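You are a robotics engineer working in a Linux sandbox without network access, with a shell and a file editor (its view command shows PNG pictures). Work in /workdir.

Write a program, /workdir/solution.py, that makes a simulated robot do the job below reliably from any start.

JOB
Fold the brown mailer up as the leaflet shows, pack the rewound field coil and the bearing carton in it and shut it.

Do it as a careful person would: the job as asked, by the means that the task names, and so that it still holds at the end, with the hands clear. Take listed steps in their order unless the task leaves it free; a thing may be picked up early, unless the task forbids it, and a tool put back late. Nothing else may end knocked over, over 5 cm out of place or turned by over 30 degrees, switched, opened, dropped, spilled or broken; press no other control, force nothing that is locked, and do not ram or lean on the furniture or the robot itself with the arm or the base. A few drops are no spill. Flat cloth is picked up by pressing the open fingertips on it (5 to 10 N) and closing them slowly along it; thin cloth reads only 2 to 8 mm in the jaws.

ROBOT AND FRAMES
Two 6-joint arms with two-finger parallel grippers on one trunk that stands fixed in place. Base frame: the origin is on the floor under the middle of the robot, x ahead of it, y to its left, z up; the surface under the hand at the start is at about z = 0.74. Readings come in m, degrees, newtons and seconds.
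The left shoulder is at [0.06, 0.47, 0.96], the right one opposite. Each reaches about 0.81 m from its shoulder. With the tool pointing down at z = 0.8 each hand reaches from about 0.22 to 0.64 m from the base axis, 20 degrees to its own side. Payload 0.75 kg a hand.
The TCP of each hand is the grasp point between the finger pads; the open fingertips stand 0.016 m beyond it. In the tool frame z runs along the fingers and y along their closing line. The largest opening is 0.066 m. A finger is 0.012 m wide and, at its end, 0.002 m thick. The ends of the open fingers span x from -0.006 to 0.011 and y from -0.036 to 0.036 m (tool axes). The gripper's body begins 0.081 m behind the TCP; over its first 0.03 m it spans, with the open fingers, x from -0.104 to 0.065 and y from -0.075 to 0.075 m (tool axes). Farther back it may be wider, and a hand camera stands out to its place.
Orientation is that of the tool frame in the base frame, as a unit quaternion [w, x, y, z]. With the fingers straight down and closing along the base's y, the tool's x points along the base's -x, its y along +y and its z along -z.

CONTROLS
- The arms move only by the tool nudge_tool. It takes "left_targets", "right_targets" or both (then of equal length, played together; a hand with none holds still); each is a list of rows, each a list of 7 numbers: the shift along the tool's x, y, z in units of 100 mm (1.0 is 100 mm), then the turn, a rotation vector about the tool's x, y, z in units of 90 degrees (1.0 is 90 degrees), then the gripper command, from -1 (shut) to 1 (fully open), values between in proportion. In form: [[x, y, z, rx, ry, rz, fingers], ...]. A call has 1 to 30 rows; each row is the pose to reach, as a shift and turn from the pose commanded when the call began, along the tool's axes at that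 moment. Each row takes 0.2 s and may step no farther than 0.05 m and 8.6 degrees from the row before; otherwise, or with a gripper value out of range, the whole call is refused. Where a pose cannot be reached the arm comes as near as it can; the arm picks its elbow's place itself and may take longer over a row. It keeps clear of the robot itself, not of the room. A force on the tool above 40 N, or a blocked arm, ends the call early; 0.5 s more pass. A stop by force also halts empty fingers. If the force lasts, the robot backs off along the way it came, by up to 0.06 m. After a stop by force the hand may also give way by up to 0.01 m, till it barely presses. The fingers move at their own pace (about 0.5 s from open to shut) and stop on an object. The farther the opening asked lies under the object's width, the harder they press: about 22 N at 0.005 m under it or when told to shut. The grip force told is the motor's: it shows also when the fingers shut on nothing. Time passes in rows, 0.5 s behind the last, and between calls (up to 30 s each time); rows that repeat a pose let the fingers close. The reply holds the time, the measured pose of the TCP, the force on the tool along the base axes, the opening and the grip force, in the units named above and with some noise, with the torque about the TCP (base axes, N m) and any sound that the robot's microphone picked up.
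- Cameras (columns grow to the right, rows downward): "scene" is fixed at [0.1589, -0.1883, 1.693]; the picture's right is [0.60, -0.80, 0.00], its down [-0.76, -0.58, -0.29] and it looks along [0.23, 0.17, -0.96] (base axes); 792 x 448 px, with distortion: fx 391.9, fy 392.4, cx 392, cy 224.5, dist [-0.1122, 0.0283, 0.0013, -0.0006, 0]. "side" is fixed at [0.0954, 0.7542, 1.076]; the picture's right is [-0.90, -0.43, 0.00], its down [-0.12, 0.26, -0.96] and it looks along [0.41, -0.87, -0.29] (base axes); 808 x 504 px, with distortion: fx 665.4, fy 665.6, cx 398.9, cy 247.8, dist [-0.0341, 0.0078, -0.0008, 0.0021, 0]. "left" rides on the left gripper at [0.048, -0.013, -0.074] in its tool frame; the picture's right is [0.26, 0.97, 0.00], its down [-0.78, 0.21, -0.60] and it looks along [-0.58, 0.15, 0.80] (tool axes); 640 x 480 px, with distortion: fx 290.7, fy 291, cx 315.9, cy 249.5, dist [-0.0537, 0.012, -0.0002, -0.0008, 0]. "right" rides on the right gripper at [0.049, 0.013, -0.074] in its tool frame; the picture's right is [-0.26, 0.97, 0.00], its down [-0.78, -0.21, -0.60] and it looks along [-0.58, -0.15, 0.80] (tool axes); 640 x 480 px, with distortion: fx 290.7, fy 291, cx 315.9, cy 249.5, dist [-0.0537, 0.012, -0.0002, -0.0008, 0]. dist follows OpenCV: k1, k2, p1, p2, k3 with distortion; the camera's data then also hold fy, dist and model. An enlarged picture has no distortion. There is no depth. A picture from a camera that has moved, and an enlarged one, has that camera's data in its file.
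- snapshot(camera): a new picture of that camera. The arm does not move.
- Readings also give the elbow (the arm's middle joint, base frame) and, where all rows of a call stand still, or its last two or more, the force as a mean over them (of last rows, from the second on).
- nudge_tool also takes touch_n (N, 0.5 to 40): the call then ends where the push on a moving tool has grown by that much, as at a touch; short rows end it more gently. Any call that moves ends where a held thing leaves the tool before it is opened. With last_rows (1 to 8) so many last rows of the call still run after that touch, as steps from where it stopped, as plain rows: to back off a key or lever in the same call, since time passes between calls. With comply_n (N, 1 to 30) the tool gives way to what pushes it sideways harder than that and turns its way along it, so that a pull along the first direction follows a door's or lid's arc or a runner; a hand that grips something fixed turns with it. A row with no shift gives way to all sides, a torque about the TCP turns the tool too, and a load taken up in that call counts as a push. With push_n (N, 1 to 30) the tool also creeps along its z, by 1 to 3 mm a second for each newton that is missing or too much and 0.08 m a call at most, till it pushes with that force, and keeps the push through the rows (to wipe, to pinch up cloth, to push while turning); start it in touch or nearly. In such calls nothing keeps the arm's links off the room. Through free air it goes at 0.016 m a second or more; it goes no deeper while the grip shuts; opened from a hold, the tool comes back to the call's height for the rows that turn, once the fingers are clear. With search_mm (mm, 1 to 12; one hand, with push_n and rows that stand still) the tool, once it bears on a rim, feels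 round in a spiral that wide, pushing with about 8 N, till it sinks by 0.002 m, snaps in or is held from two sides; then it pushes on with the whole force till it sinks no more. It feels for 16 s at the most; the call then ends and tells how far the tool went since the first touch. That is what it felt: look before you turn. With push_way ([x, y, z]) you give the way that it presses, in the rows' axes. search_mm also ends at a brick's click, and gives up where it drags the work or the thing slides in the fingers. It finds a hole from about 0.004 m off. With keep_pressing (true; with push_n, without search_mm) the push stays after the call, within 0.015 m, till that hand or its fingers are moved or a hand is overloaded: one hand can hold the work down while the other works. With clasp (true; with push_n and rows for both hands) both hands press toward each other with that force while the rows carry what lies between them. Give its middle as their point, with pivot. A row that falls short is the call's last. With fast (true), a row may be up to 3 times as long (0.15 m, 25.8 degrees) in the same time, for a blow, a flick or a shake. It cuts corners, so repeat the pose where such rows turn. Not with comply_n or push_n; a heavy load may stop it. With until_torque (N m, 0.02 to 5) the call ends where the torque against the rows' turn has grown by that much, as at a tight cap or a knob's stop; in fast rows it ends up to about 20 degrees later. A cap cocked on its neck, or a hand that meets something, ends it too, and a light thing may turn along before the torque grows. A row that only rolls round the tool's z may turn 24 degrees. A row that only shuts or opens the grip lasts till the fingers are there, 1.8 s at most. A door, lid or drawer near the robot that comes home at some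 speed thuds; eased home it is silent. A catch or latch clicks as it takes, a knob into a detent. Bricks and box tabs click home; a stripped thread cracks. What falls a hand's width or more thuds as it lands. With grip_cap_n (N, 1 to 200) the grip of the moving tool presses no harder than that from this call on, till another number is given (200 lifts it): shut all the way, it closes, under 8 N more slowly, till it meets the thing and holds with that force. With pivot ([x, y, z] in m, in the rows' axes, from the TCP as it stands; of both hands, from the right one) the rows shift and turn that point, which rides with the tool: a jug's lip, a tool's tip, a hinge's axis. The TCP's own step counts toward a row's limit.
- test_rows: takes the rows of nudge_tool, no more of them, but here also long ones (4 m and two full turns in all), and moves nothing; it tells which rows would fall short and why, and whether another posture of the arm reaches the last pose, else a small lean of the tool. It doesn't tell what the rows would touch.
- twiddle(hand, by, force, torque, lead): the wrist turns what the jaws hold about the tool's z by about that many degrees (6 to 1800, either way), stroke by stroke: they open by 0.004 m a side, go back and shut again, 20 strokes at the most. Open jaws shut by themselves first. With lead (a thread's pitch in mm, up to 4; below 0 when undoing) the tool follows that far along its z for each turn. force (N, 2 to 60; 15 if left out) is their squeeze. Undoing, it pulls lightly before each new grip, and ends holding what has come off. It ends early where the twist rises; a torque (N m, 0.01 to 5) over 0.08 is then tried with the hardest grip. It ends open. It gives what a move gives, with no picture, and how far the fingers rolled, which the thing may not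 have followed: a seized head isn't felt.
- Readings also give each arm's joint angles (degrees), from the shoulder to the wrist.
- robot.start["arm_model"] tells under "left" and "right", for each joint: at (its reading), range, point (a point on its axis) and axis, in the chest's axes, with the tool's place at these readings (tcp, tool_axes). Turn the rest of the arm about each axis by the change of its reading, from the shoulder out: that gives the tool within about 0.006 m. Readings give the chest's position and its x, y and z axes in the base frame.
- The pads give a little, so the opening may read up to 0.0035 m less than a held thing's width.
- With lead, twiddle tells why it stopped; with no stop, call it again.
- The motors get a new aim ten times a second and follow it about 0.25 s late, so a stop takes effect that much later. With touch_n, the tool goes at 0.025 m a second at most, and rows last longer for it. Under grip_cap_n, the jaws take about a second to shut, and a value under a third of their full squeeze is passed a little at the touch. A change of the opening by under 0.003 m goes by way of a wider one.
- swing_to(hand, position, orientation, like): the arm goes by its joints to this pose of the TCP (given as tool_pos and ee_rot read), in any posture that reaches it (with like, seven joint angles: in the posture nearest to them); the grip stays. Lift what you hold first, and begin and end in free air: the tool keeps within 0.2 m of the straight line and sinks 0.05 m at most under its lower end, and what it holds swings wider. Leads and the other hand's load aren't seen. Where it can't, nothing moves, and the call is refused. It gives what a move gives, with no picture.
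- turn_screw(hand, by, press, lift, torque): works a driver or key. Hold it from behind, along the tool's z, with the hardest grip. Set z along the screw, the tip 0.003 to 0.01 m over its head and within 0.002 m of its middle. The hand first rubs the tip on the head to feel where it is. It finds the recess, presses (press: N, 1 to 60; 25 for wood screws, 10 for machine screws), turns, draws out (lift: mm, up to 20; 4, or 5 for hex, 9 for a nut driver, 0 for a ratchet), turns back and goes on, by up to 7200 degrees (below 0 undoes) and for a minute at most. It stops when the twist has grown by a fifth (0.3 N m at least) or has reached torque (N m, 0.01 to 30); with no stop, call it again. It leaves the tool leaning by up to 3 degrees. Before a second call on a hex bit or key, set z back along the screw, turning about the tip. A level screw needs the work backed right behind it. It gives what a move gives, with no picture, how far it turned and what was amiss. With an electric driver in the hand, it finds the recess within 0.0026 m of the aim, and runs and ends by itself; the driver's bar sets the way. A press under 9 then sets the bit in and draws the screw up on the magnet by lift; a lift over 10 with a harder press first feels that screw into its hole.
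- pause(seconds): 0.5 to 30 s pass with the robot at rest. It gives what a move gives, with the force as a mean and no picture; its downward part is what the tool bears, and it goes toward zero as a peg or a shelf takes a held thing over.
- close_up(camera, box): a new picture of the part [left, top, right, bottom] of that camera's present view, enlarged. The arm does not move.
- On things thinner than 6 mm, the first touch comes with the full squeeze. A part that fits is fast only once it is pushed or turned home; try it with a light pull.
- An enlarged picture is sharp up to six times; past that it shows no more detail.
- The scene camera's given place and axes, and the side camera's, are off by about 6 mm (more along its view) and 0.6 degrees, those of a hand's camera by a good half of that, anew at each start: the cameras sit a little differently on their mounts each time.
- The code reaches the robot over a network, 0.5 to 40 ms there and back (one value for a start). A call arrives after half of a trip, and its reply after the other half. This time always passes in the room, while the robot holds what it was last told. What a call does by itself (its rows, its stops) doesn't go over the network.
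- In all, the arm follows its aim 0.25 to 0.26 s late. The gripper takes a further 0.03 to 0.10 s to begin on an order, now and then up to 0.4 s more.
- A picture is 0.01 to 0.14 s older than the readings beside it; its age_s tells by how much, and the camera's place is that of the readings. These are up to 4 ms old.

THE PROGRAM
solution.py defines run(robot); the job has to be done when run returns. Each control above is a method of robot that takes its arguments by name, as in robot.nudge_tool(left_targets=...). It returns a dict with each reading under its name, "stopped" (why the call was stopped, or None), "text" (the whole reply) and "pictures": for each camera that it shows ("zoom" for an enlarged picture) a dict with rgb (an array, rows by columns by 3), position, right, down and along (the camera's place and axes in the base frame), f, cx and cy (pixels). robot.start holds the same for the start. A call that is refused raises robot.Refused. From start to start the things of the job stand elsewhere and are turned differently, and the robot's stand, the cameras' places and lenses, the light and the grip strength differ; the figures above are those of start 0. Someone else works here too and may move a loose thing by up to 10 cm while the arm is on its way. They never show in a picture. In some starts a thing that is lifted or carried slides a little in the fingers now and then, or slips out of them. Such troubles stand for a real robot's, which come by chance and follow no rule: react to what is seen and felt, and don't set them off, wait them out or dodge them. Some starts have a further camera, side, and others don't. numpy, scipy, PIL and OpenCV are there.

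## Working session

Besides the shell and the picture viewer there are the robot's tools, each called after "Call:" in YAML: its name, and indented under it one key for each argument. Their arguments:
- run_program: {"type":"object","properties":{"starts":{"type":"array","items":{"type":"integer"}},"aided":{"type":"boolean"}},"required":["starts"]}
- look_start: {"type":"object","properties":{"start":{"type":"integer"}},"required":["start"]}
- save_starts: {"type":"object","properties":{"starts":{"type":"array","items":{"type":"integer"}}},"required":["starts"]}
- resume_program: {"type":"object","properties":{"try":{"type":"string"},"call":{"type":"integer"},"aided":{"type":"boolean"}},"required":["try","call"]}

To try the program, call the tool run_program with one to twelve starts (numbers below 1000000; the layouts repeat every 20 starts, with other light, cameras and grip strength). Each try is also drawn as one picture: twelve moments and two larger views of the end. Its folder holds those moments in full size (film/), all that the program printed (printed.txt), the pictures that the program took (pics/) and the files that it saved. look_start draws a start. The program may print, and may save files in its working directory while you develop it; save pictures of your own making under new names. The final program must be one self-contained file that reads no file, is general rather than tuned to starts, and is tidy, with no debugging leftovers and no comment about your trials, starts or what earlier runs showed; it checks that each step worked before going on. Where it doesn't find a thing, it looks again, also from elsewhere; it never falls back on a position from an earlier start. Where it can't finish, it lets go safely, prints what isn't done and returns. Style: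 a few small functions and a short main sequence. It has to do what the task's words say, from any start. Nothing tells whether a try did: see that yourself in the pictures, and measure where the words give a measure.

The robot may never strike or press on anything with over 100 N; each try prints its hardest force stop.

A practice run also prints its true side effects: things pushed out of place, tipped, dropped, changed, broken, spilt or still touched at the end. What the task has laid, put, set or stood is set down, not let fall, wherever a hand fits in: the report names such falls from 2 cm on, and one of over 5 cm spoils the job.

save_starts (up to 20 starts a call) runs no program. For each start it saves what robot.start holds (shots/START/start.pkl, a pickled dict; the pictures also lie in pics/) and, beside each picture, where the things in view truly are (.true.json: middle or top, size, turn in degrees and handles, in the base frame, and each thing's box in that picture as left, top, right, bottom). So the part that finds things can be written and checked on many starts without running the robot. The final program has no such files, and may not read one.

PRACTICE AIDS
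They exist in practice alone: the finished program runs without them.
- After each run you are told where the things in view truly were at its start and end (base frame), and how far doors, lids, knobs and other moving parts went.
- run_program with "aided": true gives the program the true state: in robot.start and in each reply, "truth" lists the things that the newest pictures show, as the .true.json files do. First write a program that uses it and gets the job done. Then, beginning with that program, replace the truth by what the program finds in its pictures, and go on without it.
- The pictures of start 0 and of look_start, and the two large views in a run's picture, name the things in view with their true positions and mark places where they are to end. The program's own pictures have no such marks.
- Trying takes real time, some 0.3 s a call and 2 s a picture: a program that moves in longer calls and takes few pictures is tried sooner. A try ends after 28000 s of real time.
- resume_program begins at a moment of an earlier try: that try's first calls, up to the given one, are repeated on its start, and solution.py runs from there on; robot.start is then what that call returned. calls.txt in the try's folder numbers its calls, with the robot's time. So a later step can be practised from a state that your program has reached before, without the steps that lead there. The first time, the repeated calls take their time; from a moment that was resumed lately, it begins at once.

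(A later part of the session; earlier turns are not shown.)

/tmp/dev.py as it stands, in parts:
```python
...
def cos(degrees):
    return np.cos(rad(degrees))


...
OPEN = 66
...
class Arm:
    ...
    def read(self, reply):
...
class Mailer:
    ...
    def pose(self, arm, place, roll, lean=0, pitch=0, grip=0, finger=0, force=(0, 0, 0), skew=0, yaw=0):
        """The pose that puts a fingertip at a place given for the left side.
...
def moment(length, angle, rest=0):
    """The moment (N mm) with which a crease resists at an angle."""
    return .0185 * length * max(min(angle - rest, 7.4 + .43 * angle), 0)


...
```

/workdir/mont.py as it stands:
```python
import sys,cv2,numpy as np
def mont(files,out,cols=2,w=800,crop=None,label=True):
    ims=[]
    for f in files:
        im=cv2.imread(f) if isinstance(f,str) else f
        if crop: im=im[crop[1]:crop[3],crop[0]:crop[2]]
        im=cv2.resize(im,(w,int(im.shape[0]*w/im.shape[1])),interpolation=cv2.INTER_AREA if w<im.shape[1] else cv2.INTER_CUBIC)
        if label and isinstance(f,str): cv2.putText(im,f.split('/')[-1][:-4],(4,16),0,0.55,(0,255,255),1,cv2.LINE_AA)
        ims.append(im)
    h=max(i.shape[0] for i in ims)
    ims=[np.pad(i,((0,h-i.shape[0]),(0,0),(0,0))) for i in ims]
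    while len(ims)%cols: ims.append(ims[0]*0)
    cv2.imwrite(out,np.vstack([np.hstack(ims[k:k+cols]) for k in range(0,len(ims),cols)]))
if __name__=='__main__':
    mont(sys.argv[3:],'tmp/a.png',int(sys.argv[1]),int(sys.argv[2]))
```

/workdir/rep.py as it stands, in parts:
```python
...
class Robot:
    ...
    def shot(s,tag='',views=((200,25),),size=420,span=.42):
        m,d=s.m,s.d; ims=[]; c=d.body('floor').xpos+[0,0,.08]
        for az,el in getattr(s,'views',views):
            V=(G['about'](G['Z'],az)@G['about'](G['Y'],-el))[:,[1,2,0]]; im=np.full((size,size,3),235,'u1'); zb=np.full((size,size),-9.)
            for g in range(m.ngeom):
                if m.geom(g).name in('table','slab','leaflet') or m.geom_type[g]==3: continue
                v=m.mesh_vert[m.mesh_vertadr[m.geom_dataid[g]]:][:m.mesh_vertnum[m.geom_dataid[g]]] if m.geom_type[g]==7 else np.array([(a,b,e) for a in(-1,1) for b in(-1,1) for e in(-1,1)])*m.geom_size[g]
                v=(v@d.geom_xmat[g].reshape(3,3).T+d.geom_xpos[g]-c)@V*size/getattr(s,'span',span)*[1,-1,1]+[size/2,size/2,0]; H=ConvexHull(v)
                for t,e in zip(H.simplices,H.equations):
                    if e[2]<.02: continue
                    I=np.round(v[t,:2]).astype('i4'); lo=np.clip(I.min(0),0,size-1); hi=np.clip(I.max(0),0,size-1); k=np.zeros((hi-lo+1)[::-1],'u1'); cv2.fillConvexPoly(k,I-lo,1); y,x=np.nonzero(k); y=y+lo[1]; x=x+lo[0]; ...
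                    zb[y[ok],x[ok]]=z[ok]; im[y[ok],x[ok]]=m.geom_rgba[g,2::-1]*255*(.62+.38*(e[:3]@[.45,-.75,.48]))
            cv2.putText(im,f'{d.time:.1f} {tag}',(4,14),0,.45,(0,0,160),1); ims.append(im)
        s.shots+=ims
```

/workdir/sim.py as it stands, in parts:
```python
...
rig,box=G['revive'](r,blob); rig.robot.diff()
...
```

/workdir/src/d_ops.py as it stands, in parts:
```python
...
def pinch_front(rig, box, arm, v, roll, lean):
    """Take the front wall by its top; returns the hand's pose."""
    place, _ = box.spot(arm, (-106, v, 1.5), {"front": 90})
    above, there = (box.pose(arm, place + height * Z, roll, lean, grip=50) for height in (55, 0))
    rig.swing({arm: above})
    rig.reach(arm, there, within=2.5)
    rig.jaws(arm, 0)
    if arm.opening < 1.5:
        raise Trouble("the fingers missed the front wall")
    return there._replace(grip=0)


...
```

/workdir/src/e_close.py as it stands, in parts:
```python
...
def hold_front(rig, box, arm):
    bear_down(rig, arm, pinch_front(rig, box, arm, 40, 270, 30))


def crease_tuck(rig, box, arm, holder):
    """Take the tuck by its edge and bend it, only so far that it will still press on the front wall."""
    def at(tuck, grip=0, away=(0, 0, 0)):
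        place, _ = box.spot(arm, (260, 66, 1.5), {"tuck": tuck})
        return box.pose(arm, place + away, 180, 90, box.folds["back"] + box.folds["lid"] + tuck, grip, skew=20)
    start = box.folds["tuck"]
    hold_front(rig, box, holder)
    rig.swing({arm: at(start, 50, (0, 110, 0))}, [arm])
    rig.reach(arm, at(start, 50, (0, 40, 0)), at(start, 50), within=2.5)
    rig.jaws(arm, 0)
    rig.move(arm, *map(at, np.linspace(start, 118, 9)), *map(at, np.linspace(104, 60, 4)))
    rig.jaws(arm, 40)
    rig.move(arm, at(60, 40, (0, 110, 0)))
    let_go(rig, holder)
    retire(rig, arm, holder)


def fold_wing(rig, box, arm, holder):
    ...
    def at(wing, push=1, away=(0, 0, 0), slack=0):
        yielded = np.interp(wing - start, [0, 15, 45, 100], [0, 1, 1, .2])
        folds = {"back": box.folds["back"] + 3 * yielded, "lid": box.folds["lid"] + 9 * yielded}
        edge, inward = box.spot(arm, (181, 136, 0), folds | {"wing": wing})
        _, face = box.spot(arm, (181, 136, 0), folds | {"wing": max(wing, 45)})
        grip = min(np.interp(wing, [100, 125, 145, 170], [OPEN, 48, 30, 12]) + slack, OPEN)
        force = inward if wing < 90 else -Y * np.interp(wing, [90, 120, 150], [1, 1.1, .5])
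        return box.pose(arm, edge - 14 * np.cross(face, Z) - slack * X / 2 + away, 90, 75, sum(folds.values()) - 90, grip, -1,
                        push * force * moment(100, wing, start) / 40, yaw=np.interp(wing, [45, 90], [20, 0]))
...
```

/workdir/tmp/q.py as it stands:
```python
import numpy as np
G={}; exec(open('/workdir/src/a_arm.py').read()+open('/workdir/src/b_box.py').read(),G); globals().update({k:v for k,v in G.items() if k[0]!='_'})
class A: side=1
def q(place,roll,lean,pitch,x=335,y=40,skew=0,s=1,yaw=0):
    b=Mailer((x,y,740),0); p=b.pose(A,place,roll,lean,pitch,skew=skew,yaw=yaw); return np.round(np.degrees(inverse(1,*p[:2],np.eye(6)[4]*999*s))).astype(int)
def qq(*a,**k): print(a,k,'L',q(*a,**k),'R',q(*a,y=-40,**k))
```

```bash
cd /workdir && sed -i 's/or m.geom_type\[g\]==3: continue/or m.geom_type[g] in(2,3): continue/' rep.py && python3 sim.py coil carton x=345 y=40 v=0 "set={'front':88,'back':85,'ear':89,'outer':90,'top':90,'inner':90}" 2>&1 | tail -3 | cut -c1-200;  python3 sim.py crease wingR film=3 "views=((250,30),)" "rng=(-30,-10)" 2>&1 | tail -45 | cut -c1-250
```

```text
bearing carton [  8. -28.  11.] -94.59948268361754
== carton 27s q4>38 F=88 B=85 lfe=90 lbe=90 lo=90 lt=89 li=90 rfe=90 rbe=90 ro=90 rt=89 ri=90 at=(351,35,0,h-5,t0) 
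    bearing carton / R-f1 5.7; bearing carton / R-f-1 5.6; rewound field coil / R-f-1 0.9
32 t66 L26 tip(-57,39,106.2) e(-0.4,-0.5,0.2) op50.0 | 
33 t67 L3 tip(-56,40,51.1) e(0.0,0.0,0.1) op50.0 | 
34 t68 L2 tip(-57,40,51.0) e(-0.0,-0.0,0.0) op3.6 | F=89 at=(352,35,0,h-5,t0)
35 t69 L2 tip(-57,40,51.0) e(-0.1,-0.1,0.0) op3.6 | 
36 t70 L2 tip(-57,40,51.0) e(-0.1,-0.1,0.0) op3.6 | 
37 t71 L1 tip(-57,40,51.0) e(-0.2,-0.0,-0.0) op3.6 | 
38 t76 R23 tip(74,-176,204.3) e(-0.2,0.1,0.1) op50.0 | 
39 t77 R4 tip(74,-66,204.3) e(-0.7,0.4,0.1) op50.0 | 
40 t78 R2 tip(74,-66,204.3) e(-0.6,0.4,0.1) op3.4 | L=1 T=-1
41 t79 R2 tip(74,-66,204.3) e(-0.6,0.4,0.1) op3.4 | 
42 t84 R25 tip(43,-64,191.3) e(-2.6,1.9,0.3) op3.4 | F=88 L=3 T=57 at=(353,36,0,h-4,t0)
43 t85 R2 tip(46,-66,191.2) e(0.1,0.1,0.2) op40.0 | L=0 T=56
44 t86 R3 tip(46,-176,191.0) e(0.0,0.1,0.0) op40.0 | 
45 t87 L1 tip(-57,40,51.0) e(-0.1,0.0,0.0) op3.6 | 
46 t88 L2 tip(-57,40,51.0) e(-0.1,-0.0,0.0) op40.0 | 
47 t89 L3 tip(-57,40,100.9) e(-0.1,-0.0,-0.1) op40.0 | 
48 t95 L26 tip(-20,237,144.7) e(0.0,0.1,-0.0) op66.0 R26 tip(21,-267,144.7) e(0.4,-0.4,0.0) op66.0 | 
== crease 34s q4>3 F=88 B=85 T=56 lfe=90 lbe=90 lo=90 lt=89 li=90 rfe=90 rbe=90 ro=90 rt=89 ri=90 at=(353,36,0,h-4,t0) 
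    front / L-f1 8.4; front l / L-f1 9.0; front / L-f-1 8.5; front l / L-f-1 2.7; R-f1 / tuck 9.5; R-f-1 / tuck 10.5
49 t101 L26 tip(-57,40,106.0) e(-0.2,-0.1,0.0) op50.0 | 
50 t102 L3 tip(-57,40,51.0) e(-0.2,-0.1,0.1) op50.0 | 
51 t103 L2 tip(-57,40,51.0) e(-0.5,-0.4,0.0) op3.6 | F=89 at=(354,35,1,h-4,t0)
52 t104 L2 tip(-57,40,51.0) e(-0.6,-0.4,0.0) op3.6 | at=(354,35,0,h-4,t0)
53 t104 L2 tip(-57,40,51.0) e(-0.6,-0.4,0.0) op3.6 | 
54 t105 L1 tip(-57,40,50.9) e(-0.6,-0.4,-0.0) op3.6 | 
55 t110 R20 tip(124,-207,142.7) e(-0.1,0.1,0.1) op66.0 | 
56 t111 R4 tip(117,-137,122.7) e(-0.0,0.0,0.1) op66.0 | 
57 t112 R3 tip(76,-135,126.9) e(-0.6,-0.1,-0.8) op65.9 | L=13 rw=24 at=(354,35,1,h-4,t0)
58 t113 R3 tip(55,-124,124.1) e(0.3,-0.9,-0.8) op65.9 | L=14 rw=47 at=(354,35,1,h-4,t1)
59 t114 R3 tip(52,-101,124.0) e(-1.0,-0.3,-1.0) op65.9 | B=87 L=7 rw=73 at=(354,36,1,h-3,t1)
60 t115 R3 tip(61,-80,126.0) e(3.6,-2.2,-0.5) op65.9 | F=88 L=1 rw=92 at=(358,38,2,h-1,t2)
61 t116 R3 tip(61,-64,125.6) e(6.4,-4.3,-1.0) op47.7 | F=87 B=86 rw=110 at=(360,40,1,h0,t0)
62 t118 R3 tip(69,-56,126.7) e(12.6,-8.5,0.3) op26.1 | F=88 L=2 T=55 rw=124 at=(364,43,1,h2,t0)
63 t118 R2 tip(77,-53,126.6) e(15.0,-10.0,0.6) op14.6 | B=87 L=-1 rw=144 at=(365,44,1,h3,t0)
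64 t119 R2 tip(80,-55,126.4) e(17.6,-12.6,0.2) op4.8 | rw=176 at=(364,43,1,h2,t0)
65 t122 R9 tip(48,-163,145.5) e(0.4,-0.2,-0.0) op66.0 | F=87 B=85 L=0 rw=95 at=(362,42,0,h1,t0)
66 t122 L1 tip(-55,41,51.2) e(1.8,1.3,0.1) op3.7 | L=1 at=(361,39,0,h-0,t0)
67 t123 L2 tip(-57,40,51.0) e(-0.5,-0.1,-0.0) op40.0 | at=(361,39,0,h-1,t0)
68 t124 L3 tip(-57,40,101.0) e(-0.0,0.0,-0.0) op40.0 | 
69 t131 L30 tip(-21,227,141.8) e(-0.0,0.0,-0.0) op66.0 R30 tip(14,-268,144.7) e(0.3,-0.4,0.0) op66.0 | 
70 t132 L2 tip(-19,236,144.7) e(-0.0,0.1,-0.0) op66.0 R2 tip(14,-268,144.7) e(0.3,-0.4,0.0) op66.0 | 
== wingR 37s q4>1 F=87 B=85 L=1 T=55 lfe=90 lbe=90 lo=90 lt=89 li=90 rfe=90 rbe=90 rw=95 ro=90 rt=89 ri=90 at=(361,39,0,h-1,t0) 
    front l / L-f1 11.1; front / L-f1 17.8; front / L-f-1 14.3; front l / L-f-1 10.0; R wing / R-f1 16.4; lid / R-f-1 26.0; R wing / R-f-1 4.4
```

```bash
cd /workdir && python3 - <<'E'
s=open('src/e_close.py').read()
i=s.index('        grip = min(np.interp(wing'); j=s.index('    hold_front(rig, box, holder)',i)
s=s[:i]+'''        grip = min(80 * cos(wing / 2) + np.interp(wing, [90, 115], [14, 5]) + slack, OPEN)
        force = push * inward * moment(100, wing, start) / 40 * np.interp(wing, [95, 115], [1, 0])
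        return box.pose(arm, edge - 14 * np.cross(face, Z) - slack * X / 2 + away, 90, 75, sum(folds.values()) - 90, grip, -1,
                        force, yaw=np.interp(wing, [40, 105, 180], [20, -35, 0]))
'''+s[j:]
open('src/e_close.py','w').write(s)
E
python3 sim.py wingR lid film=3 "views=((250,30),)" "rng=(18,42)" 2>&1 | tail -65 | cut -c1-250
```

```text
59 t115 R6 tip(52,-93,124.2) e(-0.2,-0.7,-0.9) op66.0 | L=10 rw=71 at=(354,36,2,h-3,t1)
60 t116 R6 tip(57,-66,125.6) e(5.5,-4.3,-0.9) op63.3 | F=88 L=5 rw=88 at=(358,38,2,h-1,t2)
61 t118 R3 tip(57,-60,124.4) e(7.5,-9.2,-2.2) op41.9 | F=87 L=4 rw=105 at=(359,39,0,h-0,t0)
62 t119 R3 tip(65,-54,125.3) e(9.2,-9.1,-1.0) op24.6 | rw=129 at=(362,42,1,h1,t0)
63 t120 R2 tip(73,-52,125.6) e(11.5,-9.6,-0.3) op12.8 | L=2 rw=154 at=(362,41,1,h1,t0)
64 t120 R2 tip(75,-53,125.4) e(12.8,-9.7,-0.8) op4.7 | B=87 L=0 T=55 rw=176 at=(361,41,0,h1,t0)
65 t123 R11 tip(48,-153,145.5) e(0.9,-0.7,-0.0) op66.0 | B=86 L=2 rw=95
66 t124 L1 tip(-55,41,50.9) e(1.3,1.2,-0.1) op3.6 | B=85 L=1 at=(359,39,1,h-1,t0)
67 t125 L2 tip(-57,40,51.1) e(-0.2,-0.2,0.1) op40.0 | at=(359,39,0,h-1,t0)
68 t126 L3 tip(-57,40,101.0) e(-0.2,-0.1,-0.0) op40.0 | 
69 t132 L30 tip(-24,208,136.6) e(-0.0,0.0,-0.0) op66.0 R30 tip(14,-268,144.7) e(0.3,-0.4,0.0) op66.0 | 
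70 t134 L4 tip(-19,236,144.7) e(-0.0,0.1,-0.0) op66.0 R4 tip(14,-268,144.7) e(0.3,-0.4,0.0) op66.0 | 
== wingR 39s q4>1 F=87 B=85 L=1 T=55 lfe=90 lbe=90 lo=90 lt=89 li=90 rfe=90 rbe=90 rw=95 ro=90 rt=89 ri=90 at=(359,39,0,h-1,t0) 
    front l / L-f1 9.2; front / L-f1 17.9; front / L-f-1 18.2; front l / L-f-1 4.6; R wing / R-f1 15.1; lid / R-f-1 9.4
71 t139 R26 tip(-56,-40,106.0) e(0.5,-0.3,-0.0) op50.0 | 
72 t140 R3 tip(-62,-34,56.5) e(-5.0,5.7,5.4) op50.1 | F=86 L=37 rw=103 at=(363,39,17,h-1,t17)
73 t141 R2 tip(-62,-34,56.3) e(-5.2,5.6,5.2) op50.1 | 
74 t142 R2 tip(-62,-34,56.1) e(-5.4,5.5,5.0) op50.1 | at=(362,39,17,h-1,t17)
75 t143 R2 tip(-62,-35,55.9) e(-5.6,5.3,4.8) op50.1 | L=38 at=(362,38,17,h-1,t17)
76 t144 R2 tip(-54,-47,44.4) e(2.9,-6.6,-6.4) op3.6 | F=84 B=84 L=12 rw=93 ro=89 ri=91 at=(359,26,11,h-1,t10)
77 t145 R2 tip(-54,-47,44.5) e(3.0,-6.6,-6.4) op3.6 | 
78 t146 R2 tip(-54,-47,44.5) e(2.9,-6.6,-6.4) op3.6 | 
79 t147 R1 tip(-54,-53,37.0) e(2.3,-12.3,-13.6) op3.6 | L=8 at=(360,21,7,h0,t6)
80 t152 L22 tip(123,207,143.5) e(-0.1,-0.2,0.1) op66.0 | at=(359,21,7,h0,t6)
81 t153 L4 tip(114,136,123.5) e(-0.6,-1.0,0.1) op66.0 | 
82 t154 L3 tip(71,132,126.7) e(-4.0,-2.8,-1.1) op66.0 | 
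83 t155 L3 tip(48,117,123.5) e(-5.8,-3.8,-1.1) op66.0 | 
84 t157 L6 tip(46,86,125.3) e(-5.1,-6.1,0.6) op66.0 | 
85 t158 L6 tip(48,55,130.0) e(-1.5,-7.1,3.6) op63.2 | 
86 t160 L3 tip(50,53,127.1) e(2.4,1.5,0.7) op41.8 | rw=92 at=(356,22,6,h2,t6)
87 t161 L3 tip(55,45,126.1) e(0.5,0.5,-0.1) op24.3 | L=7 lw=-1 rw=91 at=(354,23,6,h2,t5)
88 t162 L2 tip(61,43,125.9) e(0.7,0.7,0.0) op12.0 | lw=0 rw=90 at=(353,23,6,h2,t5)
89 t162 L2 tip(65,43,126.2) e(4.5,0.0,0.1) op4.2 | lw=-2 at=(354,23,6,h1,t5)
90 t165 L11 tip(47,154,144.9) e(0.8,1.1,-0.2) op66.0 | lw=-1
91 t166 R1 tip(-54,-46,45.8) e(2.8,-5.6,-5.1) op3.6 | L=11 at=(359,28,13,h-1,t9)
92 t167 R2 tip(-53,-45,47.4) e(3.4,-4.5,-3.5) op40.0 | L=10 at=(368,21,0,h7,t0)
93 t168 R3 tip(-54,-44,96.7) e(2.4,-3.9,-4.2) op40.0 | L=12 T=53
94 t174 L30 tip(-15,234,144.7) e(-0.1,0.0,-0.0) op66.0 R30 tip(-8,-236,131.3) e(1.3,-5.3,-3.7) op66.0 | L=13
95 t176 L5 tip(-15,234,144.7) e(-0.1,0.0,-0.0) op66.0 R5 tip(-3,-276,141.1) e(0.6,-5.0,-3.6) op66.0 | 
== wingL 42s q4>1 F=84 B=84 L=13 T=53 lfe=90 lbe=90 lw=-1 lo=90 lt=89 li=90 rfe=90 rbe=90 rw=90 ro=89 rt=89 ri=91 at=(368,21,0,h7,t0) 
    R wing / R-rail 12.6; R top / R-f1 1.8; front r / R-f1 15.8; R inner / R-f1 2.0; front / R-f-1 13.4; front / R-f1 12.7; L-f1 / lid 19.0; L wing / L-f-1 6.8; L wing / L-rail 1.3; L-f-1 / lid 10.9; R-rail / tuck 0.2
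96 t178 R10 tip(6,-20,238.2) e(0.1,-0.1,-5.2) op-1.0 | 
97 t179 R3 tip(2,-3,201.9) e(1.2,-2.4,-3.5) op-1.0 | T=55 at=(367,22,1,h6,t1)
98 t181 R4 tip(-32,-1,168.6) e(-1.8,-0.9,-3.5) op-1.0 | L=26 T=70 at=(367,23,0,h6,t0)
99 t182 R4 tip(-62,-1,134.3) e(-1.4,-1.2,-3.0) op-1.1 | L=44 T=69
100 t186 L17 tip(96,40,144.9) e(-0.1,-0.0,-0.1) op50.0 | at=(367,22,0,h6,t0)
101 t187 L4 tip(72,1,37.6) e(5.4,1.1,2.6) op49.9 | B=89 L=37 T=74 at=(367,23,0,h6,t0)
102 t188 R3 tip(-63,-1,115.4) e(-4.5,-0.8,-5.5) op-1.1 | L=42 T=84
103 t189 R3 tip(-44,-9,104.2) e(6.3,-8.3,-5.0) op-1.0 | T=101 lw=0 at=(376,21,0,h12,t0)
104 t190 R3 tip(-29,-9,98.3) e(9.5,-9.0,-2.6) op-1.0 | B=88 T=114 li=91 at=(378,21,0,h13,t0)
105 t191 R2 tip(-34,-10,71.0) e(10.9,-9.9,-1.9) op-1.0 | L=58 at=(379,21,0,h14,t0)
106 t192 R1 tip(-34,-10,65.2) e(12.2,-9.3,-0.5) op-1.0 | L=62 lw=-3
107 t193 R3 tip(-65,-3,133.0) e(1.3,-3.1,-2.7) op-1.0 | B=90 L=40 T=66 lw=0 at=(374,24,0,h11,t0)
108 t195 L5 tip(97,41,144.8) e(1.2,0.9,-0.2) op50.0 | 
109 t198 L16 tip(12,252,144.7) e(0.1,0.1,-0.0) op66.0 R16 tip(-48,-252,143.3) e(0.3,-3.0,-1.4) op66.0 | B=86 L=29 T=62 at=(375,21,0,h12,t0)
== tuck 23s q4>35 F=84 B=86 L=29 T=62 lfe=90 lbe=90 lo=90 lt=89 li=91 rfe=90 rbe=90 rw=90 ro=89 rt=89 ri=91 at=(375,21,0,h12,t0) 
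    R-f-1 / tuck 3.5; back / L-f1 4.8
110 t201 R10 tip(26,2,212.0) e(-0.5,2.3,-0.8) op-1.0 | 
111 t202 R3 tip(30,-3,152.3) e(2.8,-2.9,-0.5) op-1.0 | 
112 t204 R6 tip(-19,-5,75.3) e(5.5,-4.8,3.8) op-1.0 | B=88 L=86 T=40 lw=-26 lt=90 li=90
113 t214 | lw=-27
114 t215 R4 tip(-23,-1,131.1) e(1.1,-1.3,-0.4) op-1.0 | L=51 T=50 lw=-14 lo=89 lt=89 at=(365,18,0,h11,t0)
115 t217 R7 tip(-79,-244,143.9) e(0.0,-2.4,-0.8) op66.0 | B=89 at=(365,17,0,h11,t0)
== lid 19s q4>58 F=84 B=89 L=51 T=50 lfe=90 lbe=90 lw=-14 lo=89 lt=89 li=90 rfe=90 rbe=90 rw=90 ro=89 rt=89 ri=91 at=(365,17,0,h11,t0) 
    lid / R-f1 8.1; lid / R-f-1 1.9
```

View /workdir/tmp/a.png

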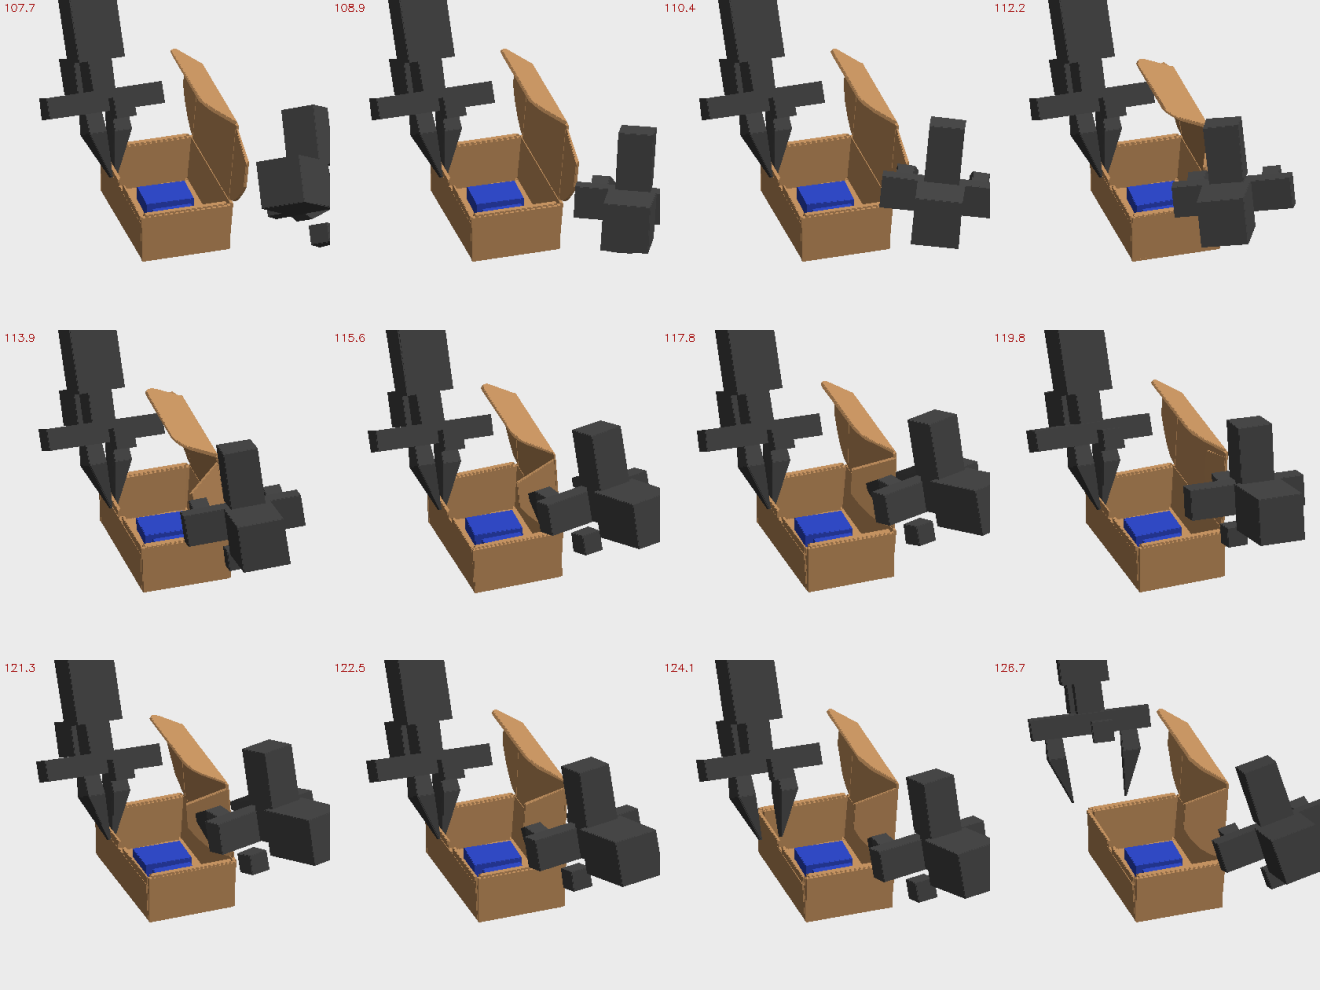

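```bash
cd /workdir && cat > /tmp/t.py <<'E'
import sys; sys.path.insert(0,'/workdir/tmp')
from q import *
for l in (10,15,20): qq((-57,22,51),270,l,0,x=345,); print(q((-57,22,51),270,l,0,x=365,y=-60))
E
python3 /tmp/t.py
sed -i 's/pinch_front(rig, box, arm, 40, 270, 30)/pinch_front(rig, box, arm, 22, 270, 17)/' src/e_close.py
sed -i 's/above, there = (box.pose(arm, place + height \* Z, roll, lean, grip=50) for height in (55, 0))/above, there = (box.pose(arm, place + away, roll, lean, grip=50) for away in ((-18, 0, 50), 0))/' src/d_ops.py
python3 sim.py crease lid film=3 "views=((250,30),)" "rng=(-45,-10)" 2>&1 | tail -52 | cut -c1-250
```

```text
((-57, 22, 51), 270, 10, 0) {'x': 345} L [ -58   30   99   -8   43 -143] R [ -63   41   78   -6   52 -150]
[ -62   46   69   -6   57 -149]
((-57, 22, 51), 270, 15, 0) {'x': 345} L [ -57   28  104  -14   37 -137] R [ -62   38   84  -10   45 -146]
[ -61   43   75   -9   49 -146]
((-57, 22, 51), 270, 20, 0) {'x': 345} L [ -56   27  108  -22   31 -128] R [ -61   36   89  -16   38 -140]
[ -60   41   80  -15   42 -141]
69 t132 L30 tip(-19,219,141.0) e(-0.1,-0.1,-0.0) op66.0 R30 tip(14,-268,144.7) e(0.3,-0.4,0.0) op66.0 | L=0
70 t133 L3 tip(-19,236,144.7) e(-0.1,-0.1,-0.0) op66.0 R3 tip(14,-268,144.7) e(0.3,-0.4,0.0) op66.0 | 
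== wingR 38s q4>0 F=86 B=85 T=52 lfe=90 lbe=90 lo=90 lt=89 li=90 rfe=90 rbe=90 rw=95 ro=90 rt=89 ri=90 at=(359,38,0,h-2,t0) 
    front l / L-f1 8.8; front / L-f1 18.4; front / L-f-1 18.6; front l / L-f-1 4.3; R wing / R-f1 15.4; lid / R-f-1 9.0; L-rail / tuck 0.1
71 t139 R26 tip(-74,-22,101.0) e(0.2,-0.1,-0.0) op50.0 | 
72 t140 R3 tip(-56,-22,51.0) e(0.7,-0.3,-0.0) op50.0 | 
73 t141 R2 tip(-56,-22,51.2) e(0.2,0.2,0.1) op3.6 | F=88 at=(361,38,1,h-2,t0)
74 t142 R2 tip(-56,-22,51.2) e(0.2,0.2,0.1) op3.6 | 
75 t142 R2 tip(-56,-22,51.1) e(0.3,0.2,0.1) op3.6 | 
76 t143 R1 tip(-56,-22,51.0) e(0.3,0.1,0.0) op3.6 | at=(361,38,0,h-2,t0)
77 t148 L22 tip(124,207,142.7) e(-0.2,-0.3,0.0) op66.0 | 
78 t149 L4 tip(116,136,122.6) e(-0.6,-0.9,-0.0) op66.0 | 
79 t150 L3 tip(76,135,127.0) e(-0.9,0.2,-0.6) op65.9 | B=88 L=10 lw=22 at=(361,38,1,h-2,t0)
80 t152 L3 tip(54,120,123.9) e(-1.7,-0.2,-1.0) op65.9 | B=89 lw=48
81 t153 L6 tip(52,93,123.4) e(-0.8,1.2,-1.6) op66.0 | L=6 lw=71 at=(361,37,1,h-2,t1)
82 t155 L6 tip(54,66,124.9) e(2.8,4.2,-1.6) op63.3 | B=88 L=1 lw=90 at=(363,35,1,h-4,t1)
83 t156 L3 tip(54,62,123.6) e(5.1,11.0,-3.0) op41.9 | F=86 B=85 L=5 lw=104 at=(364,34,0,h-5,t0)
84 t157 L3 tip(63,57,124.5) e(7.6,12.0,-1.8) op24.6 | lw=128 at=(366,32,0,h-6,t0)
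85 t158 L2 tip(71,55,124.7) e(9.7,12.4,-1.2) op12.9 | L=3 lw=154 at=(367,32,1,h-6,t0)
86 t159 L2 tip(73,55,124.7) e(10.7,11.9,-1.5) op4.7 | B=88 L=-1 lw=176 at=(367,32,0,h-6,t0)
87 t162 L11 tip(48,154,145.3) e(0.8,1.2,-0.2) op66.0 | B=86 L=2 T=51 lw=95
88 t162 R1 tip(-54,-23,50.8) e(2.9,-1.5,-0.2) op3.7 | B=85 L=1 at=(367,33,0,h-5,t0)
89 t163 R2 tip(-56,-22,50.8) e(0.2,-0.2,-0.2) op40.0 | at=(367,34,0,h-5,t0)
90 t164 R3 tip(-56,-22,100.9) e(0.2,-0.1,-0.1) op40.0 | 
91 t171 L30 tip(-16,235,144.7) e(-0.0,0.1,-0.0) op66.0 R30 tip(-1,-230,139.0) e(-0.1,0.1,-0.0) op66.0 | L=0
92 t172 L5 tip(-16,235,144.7) e(-0.0,0.1,-0.0) op66.0 R5 tip(-1,-270,144.7) e(-0.2,0.1,-0.0) op66.0 | 
== wingL 39s q4>0 F=86 B=85 T=51 lfe=90 lbe=90 lw=95 lo=90 lt=89 li=90 rfe=90 rbe=90 rw=95 ro=90 rt=89 ri=90 at=(367,34,0,h-5,t0) 
    front / R-f1 18.6; front r / R-f1 3.7; front / R-f-1 18.0; front r / R-f-1 10.4; L wing / L-f-1 15.0; L-f1 / lid 8.3; R-rail / tuck 0.1
93 t175 R12 tip(35,-19,253.8) e(-1.0,0.5,0.0) op-1.0 | 
94 t176 R3 tip(31,-0,215.8) e(-0.0,-0.0,0.0) op-1.0 | 
95 t178 R4 tip(-18,1,182.9) e(-2.8,1.0,-0.6) op-1.0 | L=18 T=67
96 t179 R4 tip(-63,1,138.2) e(-2.6,0.9,-0.2) op-1.0 | B=88 L=40
97 t183 L16 tip(96,40,144.9) e(-0.2,-0.1,-0.1) op50.0 | 
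98 t184 L4 tip(68,1,34.8) e(2.1,1.4,-0.1) op50.0 | B=91 L=36 T=69 at=(367,35,0,h-4,t0)
99 t185 R3 tip(-64,1,119.9) e(-4.8,0.8,-1.8) op-1.1 | L=40 T=80 at=(367,34,0,h-4,t0)
100 t186 R3 tip(-49,-2,108.0) e(2.0,-2.1,-1.6) op-1.0 | B=89 L=42 T=95 at=(374,34,0,h0,t0)
101 t187 R3 tip(-30,-3,102.9) e(7.9,-2.6,1.9) op-1.0 | B=87 T=110 at=(377,34,0,h3,t0)
102 t188 R2 tip(-34,-3,75.8) e(11.4,-3.3,2.8) op-1.0 | L=58 T=114 at=(378,34,0,h3,t0)
103 t189 R1 tip(-36,-3,68.0) e(10.4,-3.3,2.3) op-1.0 | L=62 T=112 lo=89
104 t190 R3 tip(-66,-0,136.0) e(0.7,-0.0,0.3) op-1.0 | B=91 L=39 T=63 lo=90 at=(373,36,0,h-1,t0)
105 t191 L5 tip(97,41,144.8) e(1.1,1.4,-0.2) op50.0 | 
106 t195 L15 tip(-36,237,144.7) e(0.1,0.2,-0.0) op66.0 R15 tip(5,-267,144.7) e(0.0,-0.1,-0.0) op66.0 | B=85 L=27 T=60 lo=89 at=(379,20,0,h7,t0)
== tuck 23s q4>47 F=86 B=85 L=27 T=60 lfe=90 lbe=90 lw=95 lo=89 lt=89 li=90 rfe=90 rbe=90 rw=95 ro=90 rt=89 ri=90 at=(379,20,0,h7,t0) 
    R-f-1 / tuck 3.5; back / L-f1 2.4; R-f1 / tuck 0.0
107 t197 R10 tip(31,1,214.4) e(-1.0,0.9,0.0) op-1.0 | 
108 t198 R3 tip(32,-0,154.3) e(0.0,-0.0,-0.0) op-1.0 | 
109 t200 R6 tip(-19,-4,73.9) e(4.4,-4.3,1.3) op-1.0 | F=87 B=91 L=84 T=50 lo=90 at=(378,19,0,h7,t0)
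110 t210 | T=49 at=(378,20,0,h7,t0)
111 t212 R4 tip(-22,-1,132.5) e(0.9,-0.7,-0.2) op-1.0 | B=89 L=50 at=(369,18,0,h6,t0)
112 t213 R7 tip(-60,-247,144.7) e(0.1,-0.3,-0.0) op66.0 | B=88
== lid 19s q4>57 F=87 B=88 L=50 T=49 lfe=90 lbe=90 lw=95 lo=90 lt=89 li=90 rfe=90 rbe=90 rw=95 ro=90 rt=89 ri=90 at=(369,18,0,h6,t0) 
    lid / R-f1 6.1; lid / R-f-1 1.1
```

```bash
cd /workdir; ls; wc -l src/*.py *.py
```

```text
__pycache__
kin.py
last.sh
mk.py
mont.py
old
pics
rep.py
runs
shots
sim.py
solution.py
src
start0
tmp
vis0.py
   278 src/a_arm.py
    82 src/b_box.py
   280 src/d_ops.py
   124 src/e_close.py
    70 src/y_dev.py
    26 src/z_steps.py
    25 kin.py
    19 mk.py
    15 mont.py
   129 rep.py
    21 sim.py
   869 solution.py
    60 vis0.py
  1998 total
```

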